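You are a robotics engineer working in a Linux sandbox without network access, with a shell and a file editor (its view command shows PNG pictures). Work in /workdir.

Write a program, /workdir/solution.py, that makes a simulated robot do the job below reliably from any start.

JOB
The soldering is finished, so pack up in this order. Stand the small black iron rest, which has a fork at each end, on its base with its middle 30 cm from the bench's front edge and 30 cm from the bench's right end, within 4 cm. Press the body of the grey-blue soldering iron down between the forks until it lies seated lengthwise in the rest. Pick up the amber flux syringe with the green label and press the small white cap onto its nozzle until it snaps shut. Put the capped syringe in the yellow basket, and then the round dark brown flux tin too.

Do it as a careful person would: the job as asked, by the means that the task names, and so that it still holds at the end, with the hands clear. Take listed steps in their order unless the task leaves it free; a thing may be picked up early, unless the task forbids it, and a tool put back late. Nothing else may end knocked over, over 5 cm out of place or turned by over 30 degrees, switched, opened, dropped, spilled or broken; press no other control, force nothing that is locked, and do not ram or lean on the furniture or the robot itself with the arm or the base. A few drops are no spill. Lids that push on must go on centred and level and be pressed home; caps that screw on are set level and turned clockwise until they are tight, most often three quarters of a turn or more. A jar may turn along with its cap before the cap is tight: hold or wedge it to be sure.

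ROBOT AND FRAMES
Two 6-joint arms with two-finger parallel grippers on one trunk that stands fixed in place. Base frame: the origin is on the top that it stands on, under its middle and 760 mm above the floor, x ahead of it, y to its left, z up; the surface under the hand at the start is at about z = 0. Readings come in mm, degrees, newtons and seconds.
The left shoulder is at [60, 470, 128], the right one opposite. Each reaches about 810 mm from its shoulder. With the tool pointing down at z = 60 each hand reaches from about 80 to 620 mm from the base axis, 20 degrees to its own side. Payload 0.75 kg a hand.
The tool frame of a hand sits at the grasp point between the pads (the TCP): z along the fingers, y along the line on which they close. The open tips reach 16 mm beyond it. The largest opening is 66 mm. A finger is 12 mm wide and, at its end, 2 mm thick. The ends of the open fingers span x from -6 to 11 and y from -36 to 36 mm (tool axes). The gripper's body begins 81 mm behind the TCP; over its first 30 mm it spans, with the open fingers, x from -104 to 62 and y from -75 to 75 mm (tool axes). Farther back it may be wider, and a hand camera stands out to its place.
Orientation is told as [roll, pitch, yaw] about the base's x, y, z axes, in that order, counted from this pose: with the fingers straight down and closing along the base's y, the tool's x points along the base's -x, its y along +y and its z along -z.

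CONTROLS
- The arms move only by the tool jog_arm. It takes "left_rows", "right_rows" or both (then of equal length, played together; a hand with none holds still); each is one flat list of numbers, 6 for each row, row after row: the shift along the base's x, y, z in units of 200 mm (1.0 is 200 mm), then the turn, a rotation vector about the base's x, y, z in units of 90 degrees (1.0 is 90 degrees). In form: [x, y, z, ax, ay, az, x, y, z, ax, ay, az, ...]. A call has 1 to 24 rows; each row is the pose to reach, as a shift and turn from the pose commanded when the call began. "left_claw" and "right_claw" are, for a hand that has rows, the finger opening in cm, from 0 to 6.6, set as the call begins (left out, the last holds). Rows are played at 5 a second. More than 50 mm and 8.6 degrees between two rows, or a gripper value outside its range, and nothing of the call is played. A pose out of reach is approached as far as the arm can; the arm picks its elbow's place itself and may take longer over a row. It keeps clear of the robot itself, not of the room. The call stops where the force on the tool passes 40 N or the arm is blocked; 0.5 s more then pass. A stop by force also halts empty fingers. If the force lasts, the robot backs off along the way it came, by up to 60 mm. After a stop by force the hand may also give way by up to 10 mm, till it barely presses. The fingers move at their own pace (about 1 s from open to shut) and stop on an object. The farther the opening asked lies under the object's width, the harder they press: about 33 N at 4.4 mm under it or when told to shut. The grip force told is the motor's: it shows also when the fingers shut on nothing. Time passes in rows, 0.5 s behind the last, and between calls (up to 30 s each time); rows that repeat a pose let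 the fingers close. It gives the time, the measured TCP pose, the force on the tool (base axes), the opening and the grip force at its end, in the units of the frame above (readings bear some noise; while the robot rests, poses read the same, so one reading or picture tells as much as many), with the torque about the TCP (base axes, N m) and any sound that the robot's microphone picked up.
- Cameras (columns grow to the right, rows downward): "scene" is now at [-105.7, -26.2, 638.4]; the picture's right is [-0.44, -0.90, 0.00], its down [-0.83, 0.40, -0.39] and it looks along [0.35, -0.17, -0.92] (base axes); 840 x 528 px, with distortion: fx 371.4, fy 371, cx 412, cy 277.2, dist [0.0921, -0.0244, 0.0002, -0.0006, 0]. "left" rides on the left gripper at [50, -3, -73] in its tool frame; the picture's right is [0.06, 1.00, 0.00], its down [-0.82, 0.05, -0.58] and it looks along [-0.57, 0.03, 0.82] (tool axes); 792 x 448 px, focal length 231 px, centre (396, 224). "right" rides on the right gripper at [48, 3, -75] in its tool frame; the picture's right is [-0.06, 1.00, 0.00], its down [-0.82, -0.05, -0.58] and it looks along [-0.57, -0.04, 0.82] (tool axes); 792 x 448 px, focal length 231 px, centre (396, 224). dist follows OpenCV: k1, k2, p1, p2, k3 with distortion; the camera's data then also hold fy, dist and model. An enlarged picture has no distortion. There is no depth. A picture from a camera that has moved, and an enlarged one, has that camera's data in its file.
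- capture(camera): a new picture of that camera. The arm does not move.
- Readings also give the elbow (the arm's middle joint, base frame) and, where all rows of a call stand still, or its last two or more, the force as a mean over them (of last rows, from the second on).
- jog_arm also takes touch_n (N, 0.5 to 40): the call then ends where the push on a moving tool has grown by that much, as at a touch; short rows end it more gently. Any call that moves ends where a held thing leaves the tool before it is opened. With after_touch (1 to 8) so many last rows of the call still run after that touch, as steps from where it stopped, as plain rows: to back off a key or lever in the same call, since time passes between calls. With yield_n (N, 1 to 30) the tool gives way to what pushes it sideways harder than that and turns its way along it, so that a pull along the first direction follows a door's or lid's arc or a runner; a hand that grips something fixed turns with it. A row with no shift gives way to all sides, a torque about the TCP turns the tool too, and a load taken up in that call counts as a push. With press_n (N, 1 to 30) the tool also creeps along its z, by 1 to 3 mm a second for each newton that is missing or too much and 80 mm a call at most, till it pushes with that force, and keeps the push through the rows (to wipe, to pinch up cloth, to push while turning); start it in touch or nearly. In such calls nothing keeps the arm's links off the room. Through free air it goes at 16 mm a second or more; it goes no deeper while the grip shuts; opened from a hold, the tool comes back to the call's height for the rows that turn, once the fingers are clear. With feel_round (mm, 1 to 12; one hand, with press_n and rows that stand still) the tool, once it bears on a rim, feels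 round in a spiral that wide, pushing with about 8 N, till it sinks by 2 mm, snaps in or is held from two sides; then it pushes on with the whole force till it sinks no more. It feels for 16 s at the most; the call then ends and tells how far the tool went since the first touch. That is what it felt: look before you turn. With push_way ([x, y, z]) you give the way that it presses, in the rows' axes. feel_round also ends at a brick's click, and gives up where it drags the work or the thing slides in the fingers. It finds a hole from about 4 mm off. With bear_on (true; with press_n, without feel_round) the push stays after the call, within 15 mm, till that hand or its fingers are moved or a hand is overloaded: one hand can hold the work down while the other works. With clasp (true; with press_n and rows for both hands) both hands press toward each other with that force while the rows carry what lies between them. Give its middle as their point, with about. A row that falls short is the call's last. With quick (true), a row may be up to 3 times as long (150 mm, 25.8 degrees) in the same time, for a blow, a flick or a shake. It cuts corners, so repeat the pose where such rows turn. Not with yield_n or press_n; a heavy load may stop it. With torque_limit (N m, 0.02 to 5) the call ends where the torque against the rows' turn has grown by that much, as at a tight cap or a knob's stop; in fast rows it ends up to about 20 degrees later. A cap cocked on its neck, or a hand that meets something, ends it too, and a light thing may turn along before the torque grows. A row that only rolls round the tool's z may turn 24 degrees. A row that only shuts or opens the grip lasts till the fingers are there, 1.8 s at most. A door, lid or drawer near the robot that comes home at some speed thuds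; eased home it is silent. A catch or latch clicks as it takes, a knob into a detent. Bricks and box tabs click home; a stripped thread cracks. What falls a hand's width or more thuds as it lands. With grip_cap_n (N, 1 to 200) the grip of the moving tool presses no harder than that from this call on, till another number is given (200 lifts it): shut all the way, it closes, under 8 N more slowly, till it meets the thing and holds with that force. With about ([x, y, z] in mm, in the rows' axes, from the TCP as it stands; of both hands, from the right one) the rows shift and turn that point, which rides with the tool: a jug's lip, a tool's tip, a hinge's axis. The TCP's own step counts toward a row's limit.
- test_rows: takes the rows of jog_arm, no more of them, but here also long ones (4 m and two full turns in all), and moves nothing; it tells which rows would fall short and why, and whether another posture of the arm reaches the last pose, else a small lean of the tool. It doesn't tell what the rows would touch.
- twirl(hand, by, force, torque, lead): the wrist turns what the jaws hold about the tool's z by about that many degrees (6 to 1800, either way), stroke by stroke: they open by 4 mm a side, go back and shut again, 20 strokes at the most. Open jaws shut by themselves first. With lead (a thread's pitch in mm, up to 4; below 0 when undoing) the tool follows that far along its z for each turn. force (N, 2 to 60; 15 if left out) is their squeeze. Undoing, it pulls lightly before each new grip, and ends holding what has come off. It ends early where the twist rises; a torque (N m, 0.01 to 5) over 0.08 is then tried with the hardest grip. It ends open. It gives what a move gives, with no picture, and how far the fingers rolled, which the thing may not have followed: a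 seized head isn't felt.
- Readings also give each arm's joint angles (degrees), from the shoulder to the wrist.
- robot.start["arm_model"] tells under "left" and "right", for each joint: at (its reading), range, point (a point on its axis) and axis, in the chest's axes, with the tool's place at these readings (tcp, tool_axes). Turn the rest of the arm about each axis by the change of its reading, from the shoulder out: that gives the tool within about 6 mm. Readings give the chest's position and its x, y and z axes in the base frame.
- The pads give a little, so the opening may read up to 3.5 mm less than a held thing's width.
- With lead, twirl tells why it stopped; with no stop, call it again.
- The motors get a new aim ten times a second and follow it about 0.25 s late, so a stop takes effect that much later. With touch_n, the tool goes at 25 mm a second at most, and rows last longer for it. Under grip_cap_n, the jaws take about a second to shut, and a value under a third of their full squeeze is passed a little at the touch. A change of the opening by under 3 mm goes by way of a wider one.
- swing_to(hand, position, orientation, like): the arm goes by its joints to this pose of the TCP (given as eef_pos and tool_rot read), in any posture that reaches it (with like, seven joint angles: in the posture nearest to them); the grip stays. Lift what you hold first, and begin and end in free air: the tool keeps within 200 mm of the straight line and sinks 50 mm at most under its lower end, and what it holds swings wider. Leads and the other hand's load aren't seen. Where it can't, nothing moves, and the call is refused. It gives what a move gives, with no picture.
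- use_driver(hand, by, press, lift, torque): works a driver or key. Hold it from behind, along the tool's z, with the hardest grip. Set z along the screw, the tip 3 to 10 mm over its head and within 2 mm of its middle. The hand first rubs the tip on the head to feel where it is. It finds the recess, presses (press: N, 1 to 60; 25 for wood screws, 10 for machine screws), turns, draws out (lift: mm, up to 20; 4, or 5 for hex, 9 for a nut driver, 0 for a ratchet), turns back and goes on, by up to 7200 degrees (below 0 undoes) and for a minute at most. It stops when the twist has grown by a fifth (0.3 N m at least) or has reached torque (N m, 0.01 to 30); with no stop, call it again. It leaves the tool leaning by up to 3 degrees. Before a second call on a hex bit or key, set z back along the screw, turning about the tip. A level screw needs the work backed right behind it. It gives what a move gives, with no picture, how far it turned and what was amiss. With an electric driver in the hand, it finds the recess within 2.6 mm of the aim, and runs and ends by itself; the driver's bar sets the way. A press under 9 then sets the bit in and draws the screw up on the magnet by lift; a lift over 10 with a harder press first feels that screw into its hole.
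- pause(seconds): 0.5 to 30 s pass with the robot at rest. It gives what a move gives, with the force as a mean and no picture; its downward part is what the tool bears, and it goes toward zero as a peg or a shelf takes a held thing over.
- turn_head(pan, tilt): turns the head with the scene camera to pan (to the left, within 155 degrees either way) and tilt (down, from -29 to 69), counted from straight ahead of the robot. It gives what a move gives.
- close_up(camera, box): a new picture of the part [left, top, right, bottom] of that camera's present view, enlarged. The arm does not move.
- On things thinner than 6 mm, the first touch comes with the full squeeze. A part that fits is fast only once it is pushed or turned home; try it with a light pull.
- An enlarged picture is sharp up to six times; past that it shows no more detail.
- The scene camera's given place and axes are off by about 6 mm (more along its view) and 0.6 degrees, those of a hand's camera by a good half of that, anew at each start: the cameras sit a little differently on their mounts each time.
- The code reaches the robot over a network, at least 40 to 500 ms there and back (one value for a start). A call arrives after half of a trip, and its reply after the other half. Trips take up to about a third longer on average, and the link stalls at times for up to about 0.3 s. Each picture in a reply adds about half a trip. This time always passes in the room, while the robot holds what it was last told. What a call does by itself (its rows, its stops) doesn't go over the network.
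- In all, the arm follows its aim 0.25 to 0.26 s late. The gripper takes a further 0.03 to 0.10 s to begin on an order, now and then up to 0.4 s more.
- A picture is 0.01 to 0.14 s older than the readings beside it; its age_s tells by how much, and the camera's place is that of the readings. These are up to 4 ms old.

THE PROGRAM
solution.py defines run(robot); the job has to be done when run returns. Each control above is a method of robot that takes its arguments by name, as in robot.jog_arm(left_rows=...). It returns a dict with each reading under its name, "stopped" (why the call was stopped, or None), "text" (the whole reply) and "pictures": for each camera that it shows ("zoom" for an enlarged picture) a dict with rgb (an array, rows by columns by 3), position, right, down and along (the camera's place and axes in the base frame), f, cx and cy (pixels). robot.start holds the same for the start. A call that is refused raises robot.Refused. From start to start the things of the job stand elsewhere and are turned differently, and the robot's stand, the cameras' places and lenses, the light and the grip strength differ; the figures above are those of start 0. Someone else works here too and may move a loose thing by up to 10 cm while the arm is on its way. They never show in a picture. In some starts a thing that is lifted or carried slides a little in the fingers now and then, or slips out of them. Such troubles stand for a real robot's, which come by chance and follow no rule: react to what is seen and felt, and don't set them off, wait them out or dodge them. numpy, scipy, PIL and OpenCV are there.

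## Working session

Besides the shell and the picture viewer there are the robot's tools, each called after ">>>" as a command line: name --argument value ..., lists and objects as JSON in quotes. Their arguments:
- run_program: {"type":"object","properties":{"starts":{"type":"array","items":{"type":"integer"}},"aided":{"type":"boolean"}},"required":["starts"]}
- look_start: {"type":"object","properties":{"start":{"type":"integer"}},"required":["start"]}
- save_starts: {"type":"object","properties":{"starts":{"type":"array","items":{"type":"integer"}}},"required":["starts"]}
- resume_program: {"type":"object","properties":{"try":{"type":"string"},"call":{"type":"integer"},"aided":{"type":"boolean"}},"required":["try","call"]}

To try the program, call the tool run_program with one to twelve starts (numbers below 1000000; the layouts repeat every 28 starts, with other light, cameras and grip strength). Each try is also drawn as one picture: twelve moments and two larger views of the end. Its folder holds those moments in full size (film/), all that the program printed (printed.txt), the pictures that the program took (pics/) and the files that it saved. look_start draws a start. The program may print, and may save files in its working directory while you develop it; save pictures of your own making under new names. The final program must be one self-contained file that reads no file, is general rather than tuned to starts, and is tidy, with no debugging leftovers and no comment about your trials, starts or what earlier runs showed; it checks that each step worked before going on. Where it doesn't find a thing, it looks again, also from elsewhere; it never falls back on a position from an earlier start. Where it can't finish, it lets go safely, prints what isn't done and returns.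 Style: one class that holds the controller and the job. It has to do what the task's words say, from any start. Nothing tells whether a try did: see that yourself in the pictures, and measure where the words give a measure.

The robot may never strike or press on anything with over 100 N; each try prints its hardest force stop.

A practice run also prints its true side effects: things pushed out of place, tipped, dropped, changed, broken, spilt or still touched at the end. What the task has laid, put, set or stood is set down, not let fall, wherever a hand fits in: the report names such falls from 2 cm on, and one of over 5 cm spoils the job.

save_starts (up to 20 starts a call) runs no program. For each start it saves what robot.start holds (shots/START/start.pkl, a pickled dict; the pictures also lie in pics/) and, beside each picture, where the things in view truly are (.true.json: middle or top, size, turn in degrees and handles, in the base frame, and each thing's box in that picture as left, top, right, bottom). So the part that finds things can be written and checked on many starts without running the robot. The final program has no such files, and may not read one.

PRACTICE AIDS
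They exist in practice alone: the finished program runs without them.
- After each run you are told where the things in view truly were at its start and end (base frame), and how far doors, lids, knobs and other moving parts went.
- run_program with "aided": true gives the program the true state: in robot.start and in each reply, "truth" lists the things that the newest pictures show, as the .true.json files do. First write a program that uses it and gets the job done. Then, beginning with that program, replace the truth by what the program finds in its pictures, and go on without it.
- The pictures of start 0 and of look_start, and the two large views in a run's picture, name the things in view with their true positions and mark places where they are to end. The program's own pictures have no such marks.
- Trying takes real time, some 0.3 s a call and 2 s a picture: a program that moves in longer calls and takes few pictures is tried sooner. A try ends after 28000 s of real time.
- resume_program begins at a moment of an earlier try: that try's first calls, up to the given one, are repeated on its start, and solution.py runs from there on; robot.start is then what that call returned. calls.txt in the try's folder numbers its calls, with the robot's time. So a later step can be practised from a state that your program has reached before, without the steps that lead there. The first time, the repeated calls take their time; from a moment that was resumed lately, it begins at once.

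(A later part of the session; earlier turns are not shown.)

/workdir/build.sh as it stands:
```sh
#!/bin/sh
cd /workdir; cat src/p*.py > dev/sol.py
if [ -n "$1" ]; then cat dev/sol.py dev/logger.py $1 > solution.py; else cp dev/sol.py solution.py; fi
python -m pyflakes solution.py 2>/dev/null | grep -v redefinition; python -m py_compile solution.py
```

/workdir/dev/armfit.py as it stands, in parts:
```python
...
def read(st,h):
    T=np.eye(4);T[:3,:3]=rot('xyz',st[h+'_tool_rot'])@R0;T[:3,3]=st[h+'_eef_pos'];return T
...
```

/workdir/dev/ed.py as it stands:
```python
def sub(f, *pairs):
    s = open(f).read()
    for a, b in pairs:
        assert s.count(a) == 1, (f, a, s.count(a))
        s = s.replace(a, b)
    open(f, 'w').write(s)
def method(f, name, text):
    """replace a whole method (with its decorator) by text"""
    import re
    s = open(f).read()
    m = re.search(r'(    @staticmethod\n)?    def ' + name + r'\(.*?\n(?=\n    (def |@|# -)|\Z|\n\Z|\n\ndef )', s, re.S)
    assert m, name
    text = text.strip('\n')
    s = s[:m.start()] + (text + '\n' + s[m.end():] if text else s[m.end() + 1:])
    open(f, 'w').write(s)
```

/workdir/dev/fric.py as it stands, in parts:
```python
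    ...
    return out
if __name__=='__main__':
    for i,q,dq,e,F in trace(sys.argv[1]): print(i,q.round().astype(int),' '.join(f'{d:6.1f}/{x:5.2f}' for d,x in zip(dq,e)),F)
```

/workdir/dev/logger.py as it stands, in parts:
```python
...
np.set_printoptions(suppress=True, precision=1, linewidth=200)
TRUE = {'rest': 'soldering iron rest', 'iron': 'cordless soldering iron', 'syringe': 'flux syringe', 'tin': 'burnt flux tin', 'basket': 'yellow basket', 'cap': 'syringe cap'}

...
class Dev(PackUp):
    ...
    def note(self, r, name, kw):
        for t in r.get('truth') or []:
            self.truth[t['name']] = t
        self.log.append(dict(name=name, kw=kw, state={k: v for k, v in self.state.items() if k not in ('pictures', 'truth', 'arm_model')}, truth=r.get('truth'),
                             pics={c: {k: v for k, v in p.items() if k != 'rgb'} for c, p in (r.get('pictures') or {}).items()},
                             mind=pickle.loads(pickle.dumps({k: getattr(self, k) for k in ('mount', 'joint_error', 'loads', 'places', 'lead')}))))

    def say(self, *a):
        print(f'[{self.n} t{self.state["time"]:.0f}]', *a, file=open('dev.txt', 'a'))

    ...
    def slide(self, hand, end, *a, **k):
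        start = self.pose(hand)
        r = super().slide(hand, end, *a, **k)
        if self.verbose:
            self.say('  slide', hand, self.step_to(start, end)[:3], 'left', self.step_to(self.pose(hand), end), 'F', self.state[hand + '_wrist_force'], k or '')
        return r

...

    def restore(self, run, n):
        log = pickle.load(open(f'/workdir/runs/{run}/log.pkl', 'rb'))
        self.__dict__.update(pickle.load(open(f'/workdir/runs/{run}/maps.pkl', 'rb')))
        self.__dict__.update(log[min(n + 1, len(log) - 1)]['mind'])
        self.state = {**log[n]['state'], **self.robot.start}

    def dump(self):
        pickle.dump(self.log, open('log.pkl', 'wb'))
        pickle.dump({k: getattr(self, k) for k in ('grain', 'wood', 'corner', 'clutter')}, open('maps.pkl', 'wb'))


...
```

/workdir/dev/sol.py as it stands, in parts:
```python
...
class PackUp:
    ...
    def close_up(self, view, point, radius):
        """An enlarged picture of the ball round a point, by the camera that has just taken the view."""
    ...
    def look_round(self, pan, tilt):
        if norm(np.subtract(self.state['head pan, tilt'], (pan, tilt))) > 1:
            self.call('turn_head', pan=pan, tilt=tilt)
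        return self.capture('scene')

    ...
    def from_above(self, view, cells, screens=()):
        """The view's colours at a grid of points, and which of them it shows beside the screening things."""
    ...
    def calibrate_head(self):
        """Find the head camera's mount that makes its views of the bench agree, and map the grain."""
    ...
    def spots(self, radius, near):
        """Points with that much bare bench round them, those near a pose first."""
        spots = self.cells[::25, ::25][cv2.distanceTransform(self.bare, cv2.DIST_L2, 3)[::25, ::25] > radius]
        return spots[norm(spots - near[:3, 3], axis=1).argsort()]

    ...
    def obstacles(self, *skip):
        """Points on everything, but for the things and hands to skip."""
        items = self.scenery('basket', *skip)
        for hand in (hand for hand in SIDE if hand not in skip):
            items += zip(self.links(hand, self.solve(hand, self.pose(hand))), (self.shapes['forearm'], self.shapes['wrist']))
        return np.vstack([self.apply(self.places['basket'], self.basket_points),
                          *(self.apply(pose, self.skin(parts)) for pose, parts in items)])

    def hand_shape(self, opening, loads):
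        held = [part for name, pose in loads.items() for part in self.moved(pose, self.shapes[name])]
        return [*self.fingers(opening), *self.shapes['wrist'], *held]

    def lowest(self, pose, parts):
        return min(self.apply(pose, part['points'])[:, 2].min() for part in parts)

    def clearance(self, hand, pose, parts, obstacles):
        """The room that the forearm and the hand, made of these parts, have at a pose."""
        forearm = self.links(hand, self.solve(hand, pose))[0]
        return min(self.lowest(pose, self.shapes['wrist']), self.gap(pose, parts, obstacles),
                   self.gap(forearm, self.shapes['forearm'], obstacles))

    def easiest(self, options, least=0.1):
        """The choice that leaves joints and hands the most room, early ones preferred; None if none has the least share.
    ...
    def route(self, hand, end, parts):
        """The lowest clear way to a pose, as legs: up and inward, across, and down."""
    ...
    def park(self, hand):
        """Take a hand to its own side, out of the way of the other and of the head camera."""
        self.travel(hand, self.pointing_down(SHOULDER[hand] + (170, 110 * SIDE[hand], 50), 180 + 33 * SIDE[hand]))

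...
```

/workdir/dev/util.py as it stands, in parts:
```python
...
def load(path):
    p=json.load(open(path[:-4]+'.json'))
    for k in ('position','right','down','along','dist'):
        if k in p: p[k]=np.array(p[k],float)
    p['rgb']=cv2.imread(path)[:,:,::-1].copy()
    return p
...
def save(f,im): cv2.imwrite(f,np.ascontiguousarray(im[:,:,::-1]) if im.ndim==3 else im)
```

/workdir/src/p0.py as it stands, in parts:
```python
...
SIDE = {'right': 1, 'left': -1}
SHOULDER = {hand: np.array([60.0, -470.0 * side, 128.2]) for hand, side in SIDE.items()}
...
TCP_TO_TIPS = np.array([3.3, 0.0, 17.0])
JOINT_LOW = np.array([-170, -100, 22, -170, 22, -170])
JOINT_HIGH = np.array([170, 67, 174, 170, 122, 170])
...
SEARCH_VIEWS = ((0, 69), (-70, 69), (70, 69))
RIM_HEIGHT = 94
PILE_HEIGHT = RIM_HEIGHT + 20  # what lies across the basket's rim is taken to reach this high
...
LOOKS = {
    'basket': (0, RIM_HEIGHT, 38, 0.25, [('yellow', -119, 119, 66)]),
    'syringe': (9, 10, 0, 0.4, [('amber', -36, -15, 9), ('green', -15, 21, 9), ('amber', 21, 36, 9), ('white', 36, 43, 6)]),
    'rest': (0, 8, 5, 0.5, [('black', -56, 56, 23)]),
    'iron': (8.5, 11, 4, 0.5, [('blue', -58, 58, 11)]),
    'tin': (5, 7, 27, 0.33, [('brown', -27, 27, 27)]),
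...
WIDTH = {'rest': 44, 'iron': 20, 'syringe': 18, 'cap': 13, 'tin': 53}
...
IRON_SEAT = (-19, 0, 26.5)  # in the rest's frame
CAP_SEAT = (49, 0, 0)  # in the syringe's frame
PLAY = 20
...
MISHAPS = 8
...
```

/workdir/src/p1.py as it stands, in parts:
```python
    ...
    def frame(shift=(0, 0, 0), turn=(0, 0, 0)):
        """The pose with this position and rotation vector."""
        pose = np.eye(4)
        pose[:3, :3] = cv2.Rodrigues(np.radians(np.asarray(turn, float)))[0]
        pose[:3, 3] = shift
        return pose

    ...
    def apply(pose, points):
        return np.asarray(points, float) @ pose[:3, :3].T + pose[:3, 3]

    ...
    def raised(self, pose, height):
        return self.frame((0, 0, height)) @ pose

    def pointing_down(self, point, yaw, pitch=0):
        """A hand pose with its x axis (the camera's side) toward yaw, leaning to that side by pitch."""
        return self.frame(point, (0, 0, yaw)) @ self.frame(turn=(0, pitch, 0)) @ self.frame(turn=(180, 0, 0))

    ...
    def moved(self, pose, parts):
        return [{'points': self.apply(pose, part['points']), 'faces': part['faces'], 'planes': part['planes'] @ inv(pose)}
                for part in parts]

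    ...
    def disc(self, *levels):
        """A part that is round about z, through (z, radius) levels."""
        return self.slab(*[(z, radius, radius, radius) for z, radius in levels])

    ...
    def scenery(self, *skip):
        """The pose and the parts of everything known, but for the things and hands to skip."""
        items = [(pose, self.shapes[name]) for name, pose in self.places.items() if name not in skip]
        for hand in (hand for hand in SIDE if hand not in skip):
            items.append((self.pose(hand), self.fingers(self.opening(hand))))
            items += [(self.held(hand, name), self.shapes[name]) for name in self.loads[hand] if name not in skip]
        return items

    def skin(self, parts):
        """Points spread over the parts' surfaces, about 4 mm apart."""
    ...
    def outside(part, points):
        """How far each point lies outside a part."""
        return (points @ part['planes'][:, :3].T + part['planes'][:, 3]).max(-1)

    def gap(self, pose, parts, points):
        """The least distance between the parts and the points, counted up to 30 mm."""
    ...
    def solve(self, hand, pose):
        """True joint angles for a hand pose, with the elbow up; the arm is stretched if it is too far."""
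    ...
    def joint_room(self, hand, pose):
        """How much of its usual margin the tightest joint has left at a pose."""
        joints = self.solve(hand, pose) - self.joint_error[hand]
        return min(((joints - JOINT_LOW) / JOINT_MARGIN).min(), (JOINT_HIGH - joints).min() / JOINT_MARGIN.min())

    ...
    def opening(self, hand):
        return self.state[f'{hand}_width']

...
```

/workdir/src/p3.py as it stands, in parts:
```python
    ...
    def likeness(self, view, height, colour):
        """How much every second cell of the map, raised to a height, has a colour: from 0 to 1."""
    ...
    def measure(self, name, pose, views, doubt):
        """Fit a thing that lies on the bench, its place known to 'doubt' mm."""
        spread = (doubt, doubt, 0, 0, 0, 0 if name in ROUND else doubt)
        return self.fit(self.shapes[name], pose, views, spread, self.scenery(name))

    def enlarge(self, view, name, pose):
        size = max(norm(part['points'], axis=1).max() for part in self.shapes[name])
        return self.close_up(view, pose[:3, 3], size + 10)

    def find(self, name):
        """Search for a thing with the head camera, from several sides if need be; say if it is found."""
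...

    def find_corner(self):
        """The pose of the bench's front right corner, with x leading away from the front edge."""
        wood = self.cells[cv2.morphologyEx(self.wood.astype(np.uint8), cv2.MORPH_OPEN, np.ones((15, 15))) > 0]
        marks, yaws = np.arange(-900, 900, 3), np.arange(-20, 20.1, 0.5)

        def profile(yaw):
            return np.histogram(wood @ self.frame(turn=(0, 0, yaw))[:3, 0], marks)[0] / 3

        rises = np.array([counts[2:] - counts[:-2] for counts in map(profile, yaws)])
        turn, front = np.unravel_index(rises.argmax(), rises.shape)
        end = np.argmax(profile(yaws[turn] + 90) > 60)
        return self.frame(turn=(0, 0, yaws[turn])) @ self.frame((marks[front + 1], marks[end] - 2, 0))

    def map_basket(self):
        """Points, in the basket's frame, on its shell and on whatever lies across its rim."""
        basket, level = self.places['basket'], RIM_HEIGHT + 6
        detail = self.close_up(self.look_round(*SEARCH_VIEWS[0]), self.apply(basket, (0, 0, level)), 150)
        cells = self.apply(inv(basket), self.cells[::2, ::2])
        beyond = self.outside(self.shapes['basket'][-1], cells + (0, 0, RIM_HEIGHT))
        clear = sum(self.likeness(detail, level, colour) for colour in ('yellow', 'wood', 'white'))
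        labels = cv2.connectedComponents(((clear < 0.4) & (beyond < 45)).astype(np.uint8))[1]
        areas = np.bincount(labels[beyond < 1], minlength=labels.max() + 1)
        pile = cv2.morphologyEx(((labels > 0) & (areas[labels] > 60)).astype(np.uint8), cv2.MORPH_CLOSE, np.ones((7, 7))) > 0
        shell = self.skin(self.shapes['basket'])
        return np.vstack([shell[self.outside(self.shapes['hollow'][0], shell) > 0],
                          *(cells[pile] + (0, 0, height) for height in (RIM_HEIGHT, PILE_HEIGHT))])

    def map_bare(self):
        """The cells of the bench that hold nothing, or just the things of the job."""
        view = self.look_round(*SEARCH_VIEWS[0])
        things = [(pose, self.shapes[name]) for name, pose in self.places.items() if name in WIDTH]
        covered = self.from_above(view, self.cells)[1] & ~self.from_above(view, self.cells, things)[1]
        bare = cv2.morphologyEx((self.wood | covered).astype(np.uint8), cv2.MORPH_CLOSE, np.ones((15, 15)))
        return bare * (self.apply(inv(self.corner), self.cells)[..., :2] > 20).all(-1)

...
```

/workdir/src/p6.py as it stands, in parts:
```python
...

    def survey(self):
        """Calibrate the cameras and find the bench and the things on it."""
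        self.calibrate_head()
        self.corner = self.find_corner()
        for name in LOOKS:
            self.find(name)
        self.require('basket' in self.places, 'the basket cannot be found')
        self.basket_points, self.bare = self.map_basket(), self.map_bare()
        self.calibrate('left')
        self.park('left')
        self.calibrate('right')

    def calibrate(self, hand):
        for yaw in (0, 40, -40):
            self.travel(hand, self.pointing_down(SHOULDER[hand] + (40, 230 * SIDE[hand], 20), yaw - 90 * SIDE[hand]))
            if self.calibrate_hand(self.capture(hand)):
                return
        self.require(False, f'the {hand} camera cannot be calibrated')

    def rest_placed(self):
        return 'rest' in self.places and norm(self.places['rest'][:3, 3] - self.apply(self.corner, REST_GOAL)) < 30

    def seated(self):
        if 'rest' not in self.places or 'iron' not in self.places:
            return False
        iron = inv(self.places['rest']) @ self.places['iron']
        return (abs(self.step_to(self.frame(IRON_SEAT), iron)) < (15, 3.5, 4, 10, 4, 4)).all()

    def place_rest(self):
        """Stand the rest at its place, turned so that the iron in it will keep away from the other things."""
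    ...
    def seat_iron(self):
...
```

View /workdir/pics/a.jpg

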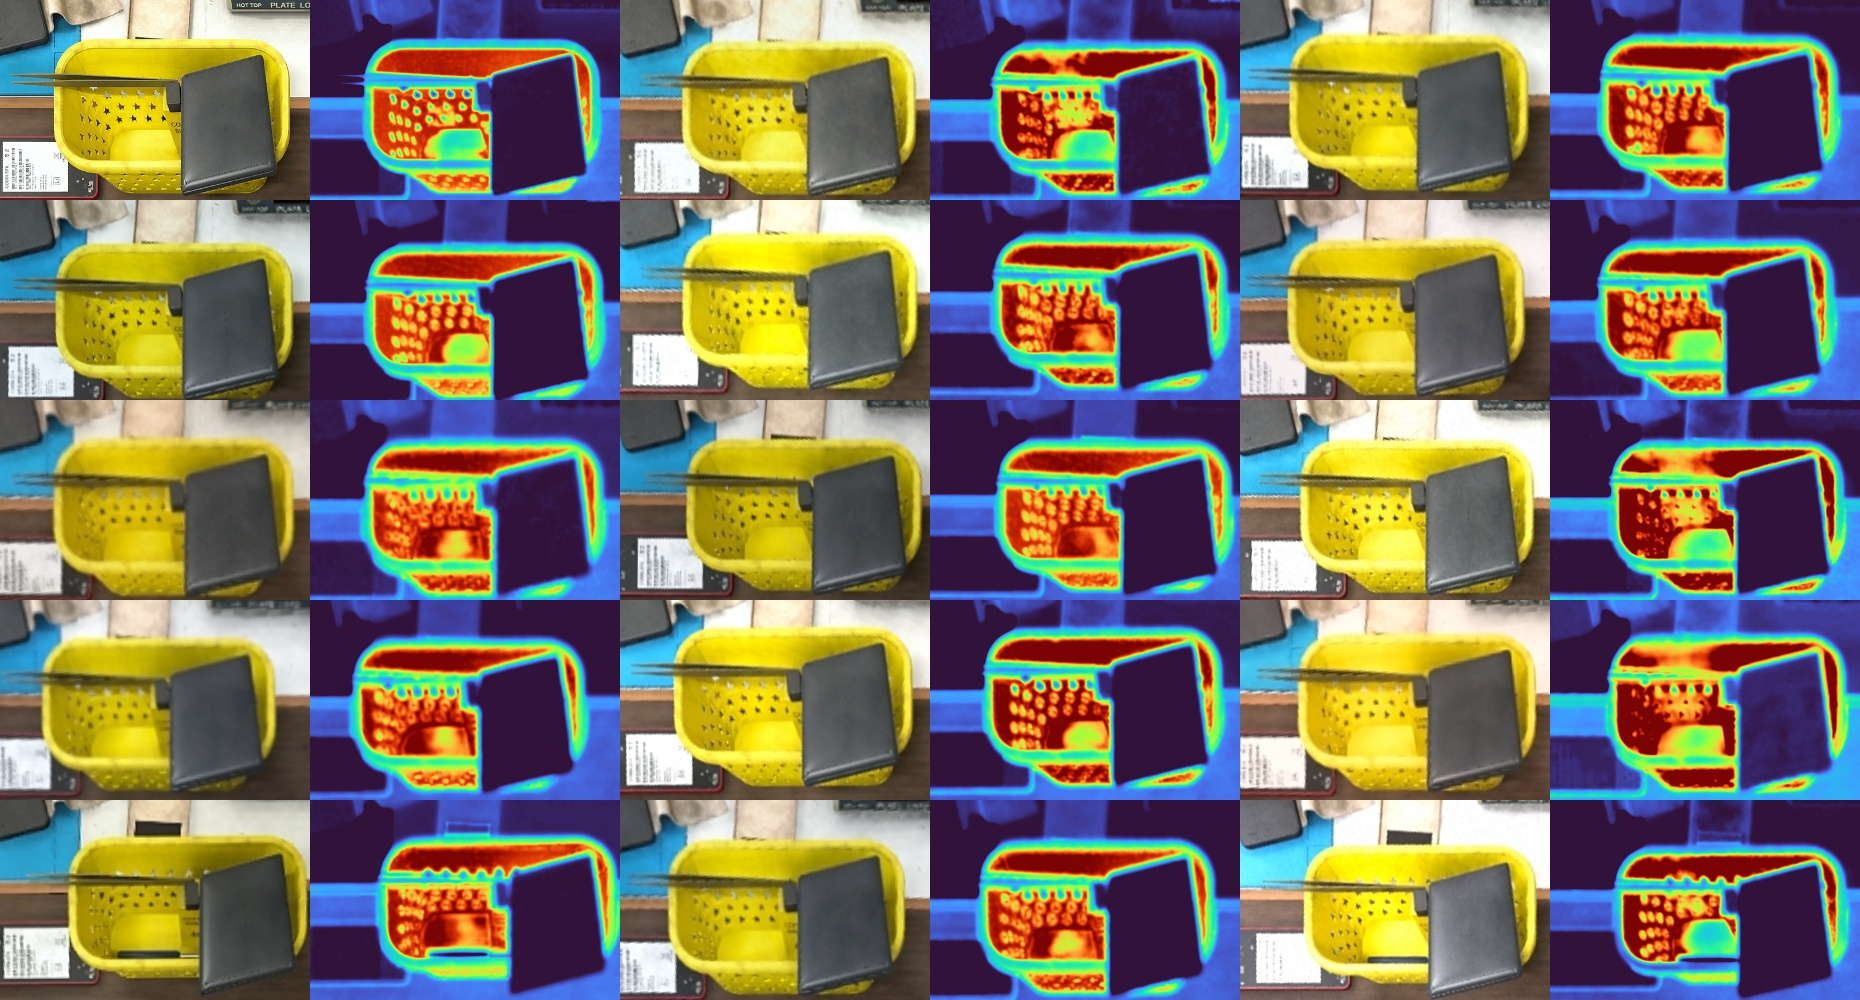

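```bash
cd /workdir && python - <<'E'
import sys; sys.path.insert(0,'dev')
from ed import *
method('src/p3.py','map_basket','''
    def map_basket(self, views):
        """Points, in the basket's frame, on its shell and on whatever all views show to lie across its rim."""
        level, cells = RIM_HEIGHT + 6, self.apply(inv(self.places['basket']), self.cells[::2, ::2])
        beyond = self.outside(self.shapes['basket'][-1], cells + (0, 0, RIM_HEIGHT))
        pile = beyond < 45
        for view in views:
            rgb, shown = self.from_above(view, self.cells[::2, ::2] + (0, 0, level), self.scenery(*self.places))
            yellowness = (rgb[..., :2].min(-1) - rgb[..., 2]) * shown
            bench = (self.likeness(view, level, 'wood') + self.likeness(view, level, 'white') > 0.4) & (beyond > 1)
            blocked = (yellowness < 0.5 * np.percentile(yellowness[beyond < 1], 90)) & ~bench & shown & (beyond < 45)
            labels = cv2.connectedComponents(blocked.astype(np.uint8))[1]
            large = blocked & (np.bincount(labels.ravel())[labels] > 60)
            pile &= ~shown | (cv2.morphologyEx(large.astype(np.uint8), cv2.MORPH_CLOSE, np.ones((5, 5))) > 0)
        shell = self.skin(self.shapes['basket'])
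        return np.vstack([shell[self.outside(self.shapes['hollow'][0], shell) > 0],
                          *(cells[pile] + (0, 0, height) for height in (RIM_HEIGHT, PILE_HEIGHT))])
''')
method('src/p6.py','survey','''
    def survey(self):
        """Calibrate the cameras and find the bench and the things on it."""
        self.calibrate_head()
        self.corner = self.find_corner()
        for name in LOOKS:
            self.find(name)
        self.bare = self.map_bare()
        self.survey_basket()
        self.calibrate('right')

    def survey_basket(self):
        """Map what lies on the basket, first from the head and then also from the left hand."""
        self.require('basket' in self.places, 'the basket cannot be found')
        top = self.apply(self.places['basket'], (0, 0, PILE_HEIGHT))
        detail = self.close_up(self.look_round(*SEARCH_VIEWS[0]), top, 150)
        self.basket_points = self.map_basket([detail])
        self.calibrate('left')
        self.travel('left', self.pointing_down(top + (-20, 110, 70), 105, 20))
        self.basket_points = self.map_basket([detail, self.look('left')])
        self.park('left')
''')
s=open('src/p6.py').read()
s+='''
    # ------------------------------------------------------------------ the job as a whole

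    def look_again(self):
        """Take the hands out of the way and find anew whatever is neither held nor stowed."""
        for hand in SIDE:
            if self.opening(hand) < 4:
                self.loads[hand].clear()
            if self.pose(hand)[2, 3] < PILE_HEIGHT:
                self.slide(hand, self.raised(self.pose(hand), 30))
            self.park(hand)
        if self.seated() and self.confirm('rest') and self.confirm('iron'):
            settled = {'rest', 'iron'}
        else:
            settled = set()
        names = [name for name in LOOKS if name not in settled.union(self.stowed, *self.loads.values())]
        for name in names:
            self.places.pop(name, None)
        for name in names:
            self.find(name)

    def review(self):
        self.look_again()
        self.place_rest()
        self.seat_iron()

    def run(self):
        steps = {'the survey of the bench': self.survey, 'placing the rest': self.place_rest,
                 'seating the iron': self.seat_iron, 'capping the syringe': self.cap_syringe,
                 'stowing the syringe': self.stow_syringe, 'stowing the tin': self.stow_tin, 'the last check': self.review}
        for mishaps in range(MISHAPS):
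            try:
                if mishaps:
                    self.look_again()
                for words, step in list(steps.items()):
                    step()
                    del steps[words]
                return
            except (RuntimeError, self.robot.Refused) as trouble:
                print(f'Trouble with {next(iter(steps))}: {trouble}')
        print('Not done:', ', '.join(steps))
'''
open('src/p6.py','w').write(s)
sub('src/p3.py', ("    def find_corner(self):", '''    def confirm(self, name):
        """Say if the head camera sees a thing where it is believed to be, and measure it anew."""
        detail = self.enlarge(self.look_round(*SEARCH_VIEWS[0]), name, self.places[name])
        self.places[name], quality = self.measure(name, self.places[name], [detail], 3)
        return quality > 0.45

    def find_corner(self):'''))
sub('dev/logger.py', ("('grain', 'wood', 'corner', 'clutter')", "('grain', 'wood', 'corner', 'bare', 'basket_points')"), ("'places', 'lead')", "'places', 'lead', 'capped', 'stowed')"),
 ("        self.state = {**log[n]", "        if self.capped:\n            self.shapes['syringe'] += self.moved(self.frame(CAP_SEAT, (0, 90, 0)), self.shapes['cap'])\n        self.state = {**log[n]"),
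 ("    def restore(", "    def require(self, condition, trouble):\n        if not condition:\n            self.say('TROUBLE', trouble)\n        super().require(condition, trouble)\n\n    def restore("))
E
./build.sh
cat > dev/mock.py <<'E'
"""kinematic dry run of the planning on true layouts"""
from off import *
import json
from multiprocessing import Pool
P0,BARE0=pickle.load(open('/workdir/dev/pile.pkl','rb'))
class M(PackUp):
    def __init__(J,s):
        super().__init__(types.SimpleNamespace(start={'left_width':66,'right_width':66},Refused=KeyboardInterrupt))
        T={}
        for c in ('scene','left','right'): T.update({x['name']:x for x in json.load(open(f'/workdir/shots/{s}/pics/000_{c}.true.json'))['things']})
        T.setdefault('burnt flux tin',dict(centre=(-102,57,5),yaw=0))
        f=lambda n,z,d=0: J.frame((*T[n]['centre'][:2],z),(0,0,T[n]['yaw']+d))
        o=np.round(np.array(T['flux syringe']['centre'])-(121,-166,9)).astype(int); J.o=o
        J.places.update(basket=f('yellow basket',0,180),rest=f('soldering iron rest',0),iron=f('cordless soldering iron',8.5)@J.frame((-29.8,0,0)),syringe=f('flux syringe',9,180),tin=f('burnt flux tin',5),cap=J.frame(o+(220,-100,6)))
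        J.corner=J.frame(o+(-60,-520,0))
        shell=J.skin(J.shapes['basket']); tw=np.array([(x,y,z) for x in range(0,165,2) for y in range(-28,-14,2) for z in (94,114)])
        J.basket_points=np.vstack([P0,tw])
        c=J.cells-o; b=(c[...,0]>-40)&(c[...,0]<335)&(c[...,1]>-500)&~((c[...,0]>235)&(c[...,1]>-10))&~((abs(c[...,0]-280)<40)&(abs(c[...,1]+370)<55))
        b&=(norm(J.cells[...,:2],axis=-1)>62)&~((J.cells[...,0]<0)&(abs(J.cells[...,1])<50))
        for h in SIDE: b&=(norm(J.cells[...,:2]-SHOULDER[h][:2],axis=-1)>115)&~((J.cells[...,0]<60)&(abs(J.cells[...,1])>410))
        J.bare=b.astype(np.uint8); J.out=[]; J.P={h:J.pointing_down(SHOULDER[h]+(40,230*SIDE[h],20),-90*SIDE[h]) for h in SIDE}; J.min=99
    def survey(J): J.park('left')
    def pose(J,h): return J.P[h]
    def follow(J,h,poses):
        r=min(J.joint_room(h,p) for p in poses)
        if r<0.2: J.out.append(f'JOINT {h} {r:.2f}')
        J.P[h]=poses[-1]
    def travel(J,h,p):
        parts=J.hand_shape(J.opening(h),J.loads[h]); legs=J.route(h,p,parts); ob=J.obstacles(h)
        if legs:
            r=min(J.clearance(h,q,parts,ob) for l in legs for q in l)
            if r<13: J.out.append(f'ROUTE {h} {r:.0f} to {p[:3,3].round()}')
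            if J.loads[h]: J.out.append(f'z{max(q[2,3] for l in legs for q in l):.0f}')
        for l in legs: J.follow(h,l)
    def set_claw(J,h,o): J.state[h+'_width']=min(o,66)
    def grasp(J,h,w): J.state[h+'_width']=w
    def press(J,*a): pass
    def feel_round(J,*a):
        J.out.append(f"cap@{J.P['right'][:2,3].round()} qr{J.solve('right',J.P['right']).round()[2:]} ql{J.solve('left',J.P['left']).round()[2:]} gap{J.clearance('right',J.P['right'],J.hand_shape(33,{}),J.obstacles('right','syringe')):.0f}"); return 'snap'
    def look(J,h): return dict(camera=h)
    def capture(J,h): return None
    def nozzle_views(J,h): return []
    def fit(J,parts,pose,*a): return pose,1
    def look_again(J): pass
    def pick(J,h,n,g):
        p=J.places[n]@g; e=(J.joint_room(h,p),J.clearance(h,p,J.hand_shape(min(WIDTH[n]+PLAY,66),{}),J.obstacles(h,n)))
        J.out.append(f'{h[0].upper()}:{n}'+(f'({e[0]:.1f},{e[1]:.0f})' if e[0]<1 or e[1]<14 else '')+('/' if p[2,2]>-.99 else '')); super().pick(h,n,g)
    def hand_over_tin(J):
        super().hand_over_tin(); J.out.append(f"over@{J.P['left'][:3,3].round()}")
    def deepest(J,n,turns):
        p=super().deepest(n,turns); L=p@J.loads['left'][n]
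        if len(turns)==1: J.out.append(f"in:{(p[:3,3]-J.places['basket'][:3,3]).round()}{Rotation.from_matrix((p@J.frame(turn=(180,0,0)))[:3,:3]).as_euler('xyz',degrees=True).round()} c{L[2,3]:.0f} low{J.lowest(L,J.shapes[n]):.0f}")
        return p
    def require(J,c,t):
        if not c: J.out.append('FAIL '+t); raise SystemError
def one(s):
    cv2.setNumThreads(1); J=M(s); t=time.time()
    try: J.run()
    except SystemError: pass
    return f'{s} {J.o[:2]} {time.time()-t:.0f}s '+' '.join(J.out).replace('.]',']').replace('. ',' ').replace('  ',' ').replace('  ',' ')
if __name__=='__main__':
    for r in Pool(2).imap(one,[int(a) for a in sys.argv[1:]] or range(28)): print(r,flush=True)
E
OMP_NUM_THREADS=1 OPENBLAS_NUM_THREADS=1 timeout 550 python dev/mock.py 0 2 5 11 20 4
```

```text
0 [0 0] 23s R:rest z34 R:iron z60 L:syringe/ z164 R:cap z121 cap@[90 55] qr[ 57 0 85 -33] ql[ 140 -114 41 -33] gap13 FAIL there is no room for the syringe in the basket
2 [  0 -50] 20s R:rest z31 R:iron(1.3,10) z66 L:syringe(1.0,24)/ z85 R:cap(2.4,-9) ROUTE right -2 to [ 220 -150 48] ROUTE right -2 to [ 15 -220 118] z123 cap@[ 15 -220] qr[129 0 65 40] ql[ 64 59 33 104] gap9 FAIL there is no room for the syringe in the basket
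5 [-100 -100] 15s R:rest z34 R:iron(1.3,11)/ z83 R:syringe(0.6,22)/ ROUTE right 12 to [ 15 130 28] z323 L:syringe/ FAIL the left hand has no clear way
11 [-100    0] 8s R:rest z32 R:iron z59 R:syringe z33 L:syringe/ FAIL the left hand has no clear way
20 [-50 -50] 22s R:rest z33 R:iron z32 R:iron z59 L:syringe(1.0,25)/ ROUTE left 11 to [93 52 80] z260 R:cap z149 cap@[90 55] qr[ 58 0 85 -48] ql[130 -85 47 -49] gap9 FAIL there is no room for the syringe in the basket
4 [0 0] 2s R:rest z30 FAIL the right hand cannot take the iron
```

```bash
cd /workdir && sed -i 's/JOINT_LOW = np.array(\[-170, -100, 22, -170, 22, -170\])/JOINT_LOW = np.array([-170, -100, 22, -170, 15, -170])/' src/p0.py && ./build.sh && cat > dev/t10.py <<'E'
from mock import *
J=M(0)
for gx in (2,12,20):
  for pitch in (25,30,35,40):
    grip=J.pointing_down((gx,0,-4.5),0,pitch); goal=J.frame((0,0,43))@J.frame(turn=(0,-90,0)); L=goal@grip
    lp=J.hand_shape(18,{}); rp=J.hand_shape(33,{})
    g=lambda yaw,pt=0: min((round(J.gap(J.pointing_down((0,0,89),yaw,pt),[q],J.apply(L,J.skin([p])))),i,j) for i,p in enumerate(lp) for j,q in enumerate(rp))
    print(gx,pitch,'bench',round(J.lowest(L,J.shapes['wrist'])),[g(y) for y in (0,30,180)],g(0,15))
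for s in (0,2,5,11,20):
    J=M(s); J.places.pop('syringe'); J.places['rest']=J.frame(J.o+(240,-220,0),(0,0,-90)); J.places['iron']=J.places['rest']@J.frame(IRON_SEAT); J.places.pop('tin')
    grip=J.pointing_down((12,0,-4.5),0,30); holder=J.hand_shape(18,{'syringe':inv(grip)}); capper=J.hand_shape(33,{}); ob=J.obstacles(*SIDE); cap=J.places['cap']
    rc=np.vstack([ob, J.apply(J.frame((*cap[:2, 3], 0)), J.skin([J.disc((0, 20), (90, 50), (250, 50))]))])
    res={}
    for spot,yaw in product(J.spots(20,cap),range(0,360,15)):
        goal = J.frame(spot + (0, 0, 43), (0, 0, yaw)) @ J.frame(turn=(0, -90, 0)); above = J.pointing_down(J.apply(goal, CAP_SEAT), yaw)
        if J.easiest([(1,[('left', goal @ grip, holder, rc), ('right', above, capper, ob)])],.8): res.setdefault(yaw,[]).append(spot[:2])
    print(s,J.o)
    for y in sorted(res): print('   ',y,len(res[y]),np.min(res[y],0),np.max(res[y],0))
E
OMP_NUM_THREADS=1 python dev/t10.py
```

```text
2 25 bench -5 [(22, 0, 0), (15, 5, 1), (20, 1, 0)] (23, 0, 0)
2 30 bench 8 [(19, 0, 0), (7, 5, 1), (16, 5, 5)] (20, 0, 0)
2 35 bench 21 [(9, 5, 2), (-1, 5, 3), (9, 5, 5)] (17, 1, 1)
2 40 bench 35 [(7, 5, 2), (-5, 5, 3), (4, 5, 5)] (14, 1, 1)
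12 25 bench 5 [(15, 0, 0), (12, 1, 1), (14, 0, 1)] (16, 0, 0)
12 30 bench 18 [(13, 0, 0), (4, 5, 3), (10, 5, 5)] (14, 0, 0)
12 35 bench 31 [(9, 5, 2), (-5, 5, 3), (2, 5, 5)] (11, 0, 0)
12 40 bench 45 [(4, 7, 6), (-6, 5, 3), (-5, 5, 5)] (9, 0, 0)
20 25 bench 13 [(9, 1, 1), (6, 1, 1), (9, 0, 1)] (11, 0, 0)
20 30 bench 26 [(8, 0, 0), (1, 5, 3), (5, 5, 5)] (9, 0, 0)
20 35 bench 39 [(6, 0, 0), (-5, 5, 3), (-2, 5, 5)] (7, 0, 0)
20 40 bench 53 [(0, 7, 6), (-6, 5, 3), (-10, 5, 5)] (5, 0, 0)
0 [0 0 0]
    240 6 [ -10. -245.] [  15. -195.]
    255 1 [65. 55.] [65. 55.]
    270 1 [115.  55.] [115.  55.]
    285 3 [90. 30.] [115.  55.]
    300 6 [  65. -245.] [140.  55.]
    315 2 [90. 55.] [115.  55.]
2 [  0 -50   0]
    225 3 [ -10. -220.] [  15. -170.]
    240 6 [ -10. -245.] [  15. -195.]
    255 3 [65. 30.] [90. 55.]
    270 3 [115.   5.] [115.  55.]
    285 5 [90.  5.] [115.  55.]
    300 5 [65. 30.] [115.  55.]
    315 3 [90. 55.] [140.  55.]
5 [-100 -100    0]
    210 1 [-110. -170.] [-110. -170.]
    225 1 [ -85. -220.] [ -85. -220.]
    285 7 [-110. -220.] [ -85. -120.]
    300 13 [-110. -195.] [65. 55.]
    315 8 [-110. -170.] [-35. -95.]
    330 1 [ -35. -120.] [ -35. -120.]
11 [-100    0    0]
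    285 7 [-110. -220.] [ -85. -120.]
    300 12 [-110. -195.] [-60. -95.]
    315 8 [-110. -170.] [-35. -95.]
    330 1 [ -35. -120.] [ -35. -120.]
20 [-50 -50   0]
    225 2 [ -60. -220.] [ -60. -195.]
    240 1 [ -35. -245.] [ -35. -245.]
    300 3 [ -60. -195.] [65. 55.]
    315 5 [ -60. -170.] [90. 55.]
    330 1 [ -35. -120.] [ -35. -120.]
```

```bash
cd /workdir && cat > dev/t10.py <<'E'
from mock import *
J=M(0); J.shapes['syringe'] += J.moved(J.frame(CAP_SEAT, (0, 90, 0)), J.shapes['cap'])
def deep(self,name,turns,margin,extra,top=4):
        basket, cell, half = self.places['basket'], 2, 160
        corner = basket[:3, 3] - (cell * half, cell * half, 0)
        grid = np.dstack([*np.indices((2 * half, 2 * half)) * cell, np.full((2 * half, 2 * half), RIM_HEIGHT)]) + corner
        relief = np.where(self.outside(self.shapes['hollow'][0], self.apply(inv(basket), grid)) < 0, 4.0, RIM_HEIGHT)
        points = self.apply(basket, self.basket_points) - corner
        np.maximum.at(relief, tuple(np.round(points[:, :2] / cell).astype(int).T), points[:, 2])
        relief = cv2.dilate(relief, cv2.getStructuringElement(cv2.MORPH_ELLIPSE, (margin+1,)*2)) + top
        save('pics/a.jpg',cv2.resize((relief[110:210,80:260][::-1,::-1]*2).astype(np.uint8),None,fx=4,fy=4,interpolation=0))
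        free = np.argwhere(relief[::2,::2] < RIM_HEIGHT)*2
        skin = self.skin(self.hand_shape(self.opening('left') + extra, self.loads['left'])); out=[]
        for k,turn in turns:
            if self.joint_room('left', self.frame(grid[tuple(free.T)].mean(0)) @ turn) > 1:
                points = self.apply(turn, skin)
                points = points[points[:, 2] < PILE_HEIGHT]
                cells = free[:, None] + np.round(points[:, :2] / cell).astype(int)
                heights = (relief[cells[..., 0], cells[..., 1]] - points[:, 2]).max(1)
                choice = np.argmin(heights + 0.1 * cell * norm(free - free.mean(0), axis=1))
                pose = self.frame(corner + (*free[choice] * cell, heights[choice])) @ turn
                load = pose @ self.loads['left'][name]
                out.append((round(load[2, 3]), round(self.lowest(load, self.shapes[name])), k,(pose[:3,3]-basket[:3,3]).round().tolist(), round(np.degrees(np.arcsin(load[2,0 if name=='syringe' else 2])))))
        for o in sorted(out,key=lambda o:o[0]+o[1])[:7]: print(name,margin,extra,o)
turns=[((yaw,pitch,roll),J.pointing_down((0, 0, 0), yaw, pitch) @ J.frame(turn=(roll, 0, 0))) for yaw, pitch, roll in product(range(0, 360, 30), range(-45, 16, 15), (0,-15,15))]
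J.loads['left']={'syringe':inv(J.pointing_down((8,0,-4.5),0,30))}; J.state['left_width']=16
deep(J,'syringe',turns,6,8); deep(J,'syringe',turns,4,8)
J.loads['left']={'tin':J.frame((0,0,6),(90,0,0))}; J.state['left_width']=8
deep(J,'tin',[t for t in turns if t[0][2] and t[0][1]>-20],6,8)
E
OMP_NUM_THREADS=1 python dev/t10.py
```

```text
syringe 6 8 (75, 34, (60, -30, -15), [-4.0, 60.0, 80.0], 58)
syringe 6 8 (73, 36, (270, -15, 15), [-12.0, 40.0, 75.0], 44)
syringe 6 8 (74, 37, (90, -15, -15), [-12.0, 60.0, 76.0], 44)
syringe 6 8 (77, 35, (300, -30, 15), [-4.0, 40.0, 81.0], 58)
syringe 6 8 (71, 42, (90, 0, -15), [-12.0, 60.0, 71.0], 29)
syringe 6 8 (75, 39, (60, -15, -15), [-8.0, 44.0, 78.0], 44)
syringe 6 8 (78, 36, (240, -30, 15), [-28.0, 36.0, 83.0], 58)
syringe 4 8 (68, 31, (60, -15, -15), [-8.0, 56.0, 70.0], 44)
syringe 4 8 (68, 31, (90, -15, -15), [-12.0, 60.0, 70.0], 44)
syringe 4 8 (72, 30, (60, -30, 0), [-12.0, 68.0, 77.0], 60)
syringe 4 8 (73, 32, (60, -30, -15), [-4.0, 56.0, 78.0], 58)
syringe 4 8 (67, 38, (90, 0, -15), [-12.0, 60.0, 67.0], 29)
syringe 4 8 (71, 35, (270, -15, 15), [-12.0, 32.0, 74.0], 44)
syringe 4 8 (72, 35, (270, -15, 0), [-28.0, 28.0, 75.0], 45)
tin 6 8 (59, 32, (90, 0, -15), [-12.0, 40.0, 65.0], -15)
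tin 6 8 (60, 34, (210, 0, 15), [-20.0, 28.0, 66.0], 15)
tin 6 8 (61, 35, (60, 0, -15), [-12.0, 40.0, 67.0], -15)
tin 6 8 (62, 35, (30, 0, -15), [-20.0, 28.0, 68.0], -15)
tin 6 8 (63, 36, (90, 15, -15), [-12.0, 44.0, 69.0], -14)
tin 6 8 (63, 37, (60, 15, -15), [-20.0, 40.0, 69.0], -14)
tin 6 8 (63, 37, (90, -15, -15), [-12.0, 48.0, 69.0], -14)
```

View /workdir/pics/a.jpg

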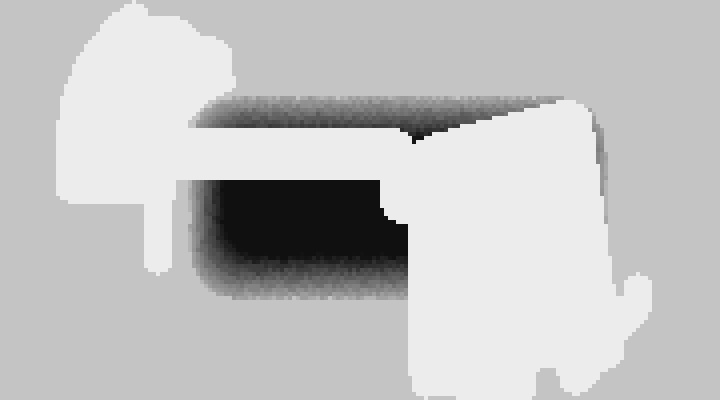

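```bash
cd /workdir && python - <<'E'
s=open('dev/t10.py').read()
s=s[:s.index('turns=[((yaw')]+'''
J.basket_points=J.basket_points.copy(); m=(J.basket_points[:,2]>110)&(J.basket_points[:,0]>4)&(J.basket_points[:,0]<125); J.basket_points[m,2]=104
turns=[((yaw,pitch,roll),J.pointing_down((0, 0, 0), yaw, pitch) @ J.frame(turn=(roll, 0, 0))) for yaw, pitch, roll in product(range(0, 360, 15), range(-40, 1, 10), (0,-10,10))]
J.loads['left']={'syringe':inv(J.pointing_down((24,0,-4.5),0,30))}; J.state['left_width']=16
deep(J,'syringe',turns,4,7,2)
J.loads['left']={'tin':J.frame((0,0,8),(90,0,0))}; J.state['left_width']=8
deep(J,'tin',[t for t in turns if t[0][2] and t[0][1]>-20],4,8,2)
deep(J,'tin',[t for t in turns if not t[0][2] and t[0][1]>-20],4,8,2)
'''
open('dev/t10.py','w').write(s)
E
OMP_NUM_THREADS=1 python dev/t10.py
```

```text
syringe 4 7 (52, 10, (180, -30, 0), [-36.0, 48.0, 70.0], 60)
syringe 4 7 (50, 12, (255, -20, 10), [-20.0, 32.0, 66.0], 49)
syringe 4 7 (53, 11, (180, -30, -10), [-40.0, 64.0, 71.0], 59)
syringe 4 7 (53, 11, (180, -30, 10), [-36.0, 36.0, 71.0], 59)
syringe 4 7 (54, 12, (165, -30, 0), [-40.0, 56.0, 73.0], 60)
syringe 4 7 (54, 12, (165, -30, -10), [-36.0, 72.0, 72.0], 59)
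syringe 4 7 (54, 12, (195, -30, 10), [-36.0, 32.0, 72.0], 59)
tin 4 8 (41, 14, (90, 0, -10), [-12.0, 60.0, 49.0], -10)
tin 4 8 (41, 14, (330, 0, 10), [-16.0, 48.0, 49.0], 10)
tin 4 8 (42, 15, (270, 0, 10), [-12.0, 52.0, 50.0], 10)
tin 4 8 (44, 17, (30, 0, -10), [-16.0, 44.0, 52.0], -10)
tin 4 8 (44, 17, (90, -10, -10), [-12.0, 64.0, 52.0], -10)
tin 4 8 (46, 19, (270, -10, 10), [-12.0, 40.0, 53.0], 10)
tin 4 8 (47, 20, (30, -10, 10), [-16.0, 72.0, 54.0], 10)
tin 4 8 (46, 20, (90, 0, 0), [-24.0, 32.0, 54.0], 0)
tin 4 8 (46, 20, (330, 0, 0), [-16.0, 40.0, 54.0], 0)
tin 4 8 (47, 21, (30, -10, 0), [-16.0, 40.0, 55.0], 0)
tin 4 8 (47, 21, (30, 0, 0), [-16.0, 52.0, 55.0], 0)
tin 4 8 (47, 21, (270, 0, 0), [-24.0, 32.0, 55.0], 0)
tin 4 8 (47, 21, (330, -10, 0), [-16.0, 32.0, 55.0], 0)
tin 4 8 (48, 22, (45, -10, 0), [-16.0, 52.0, 56.0], 0)
```

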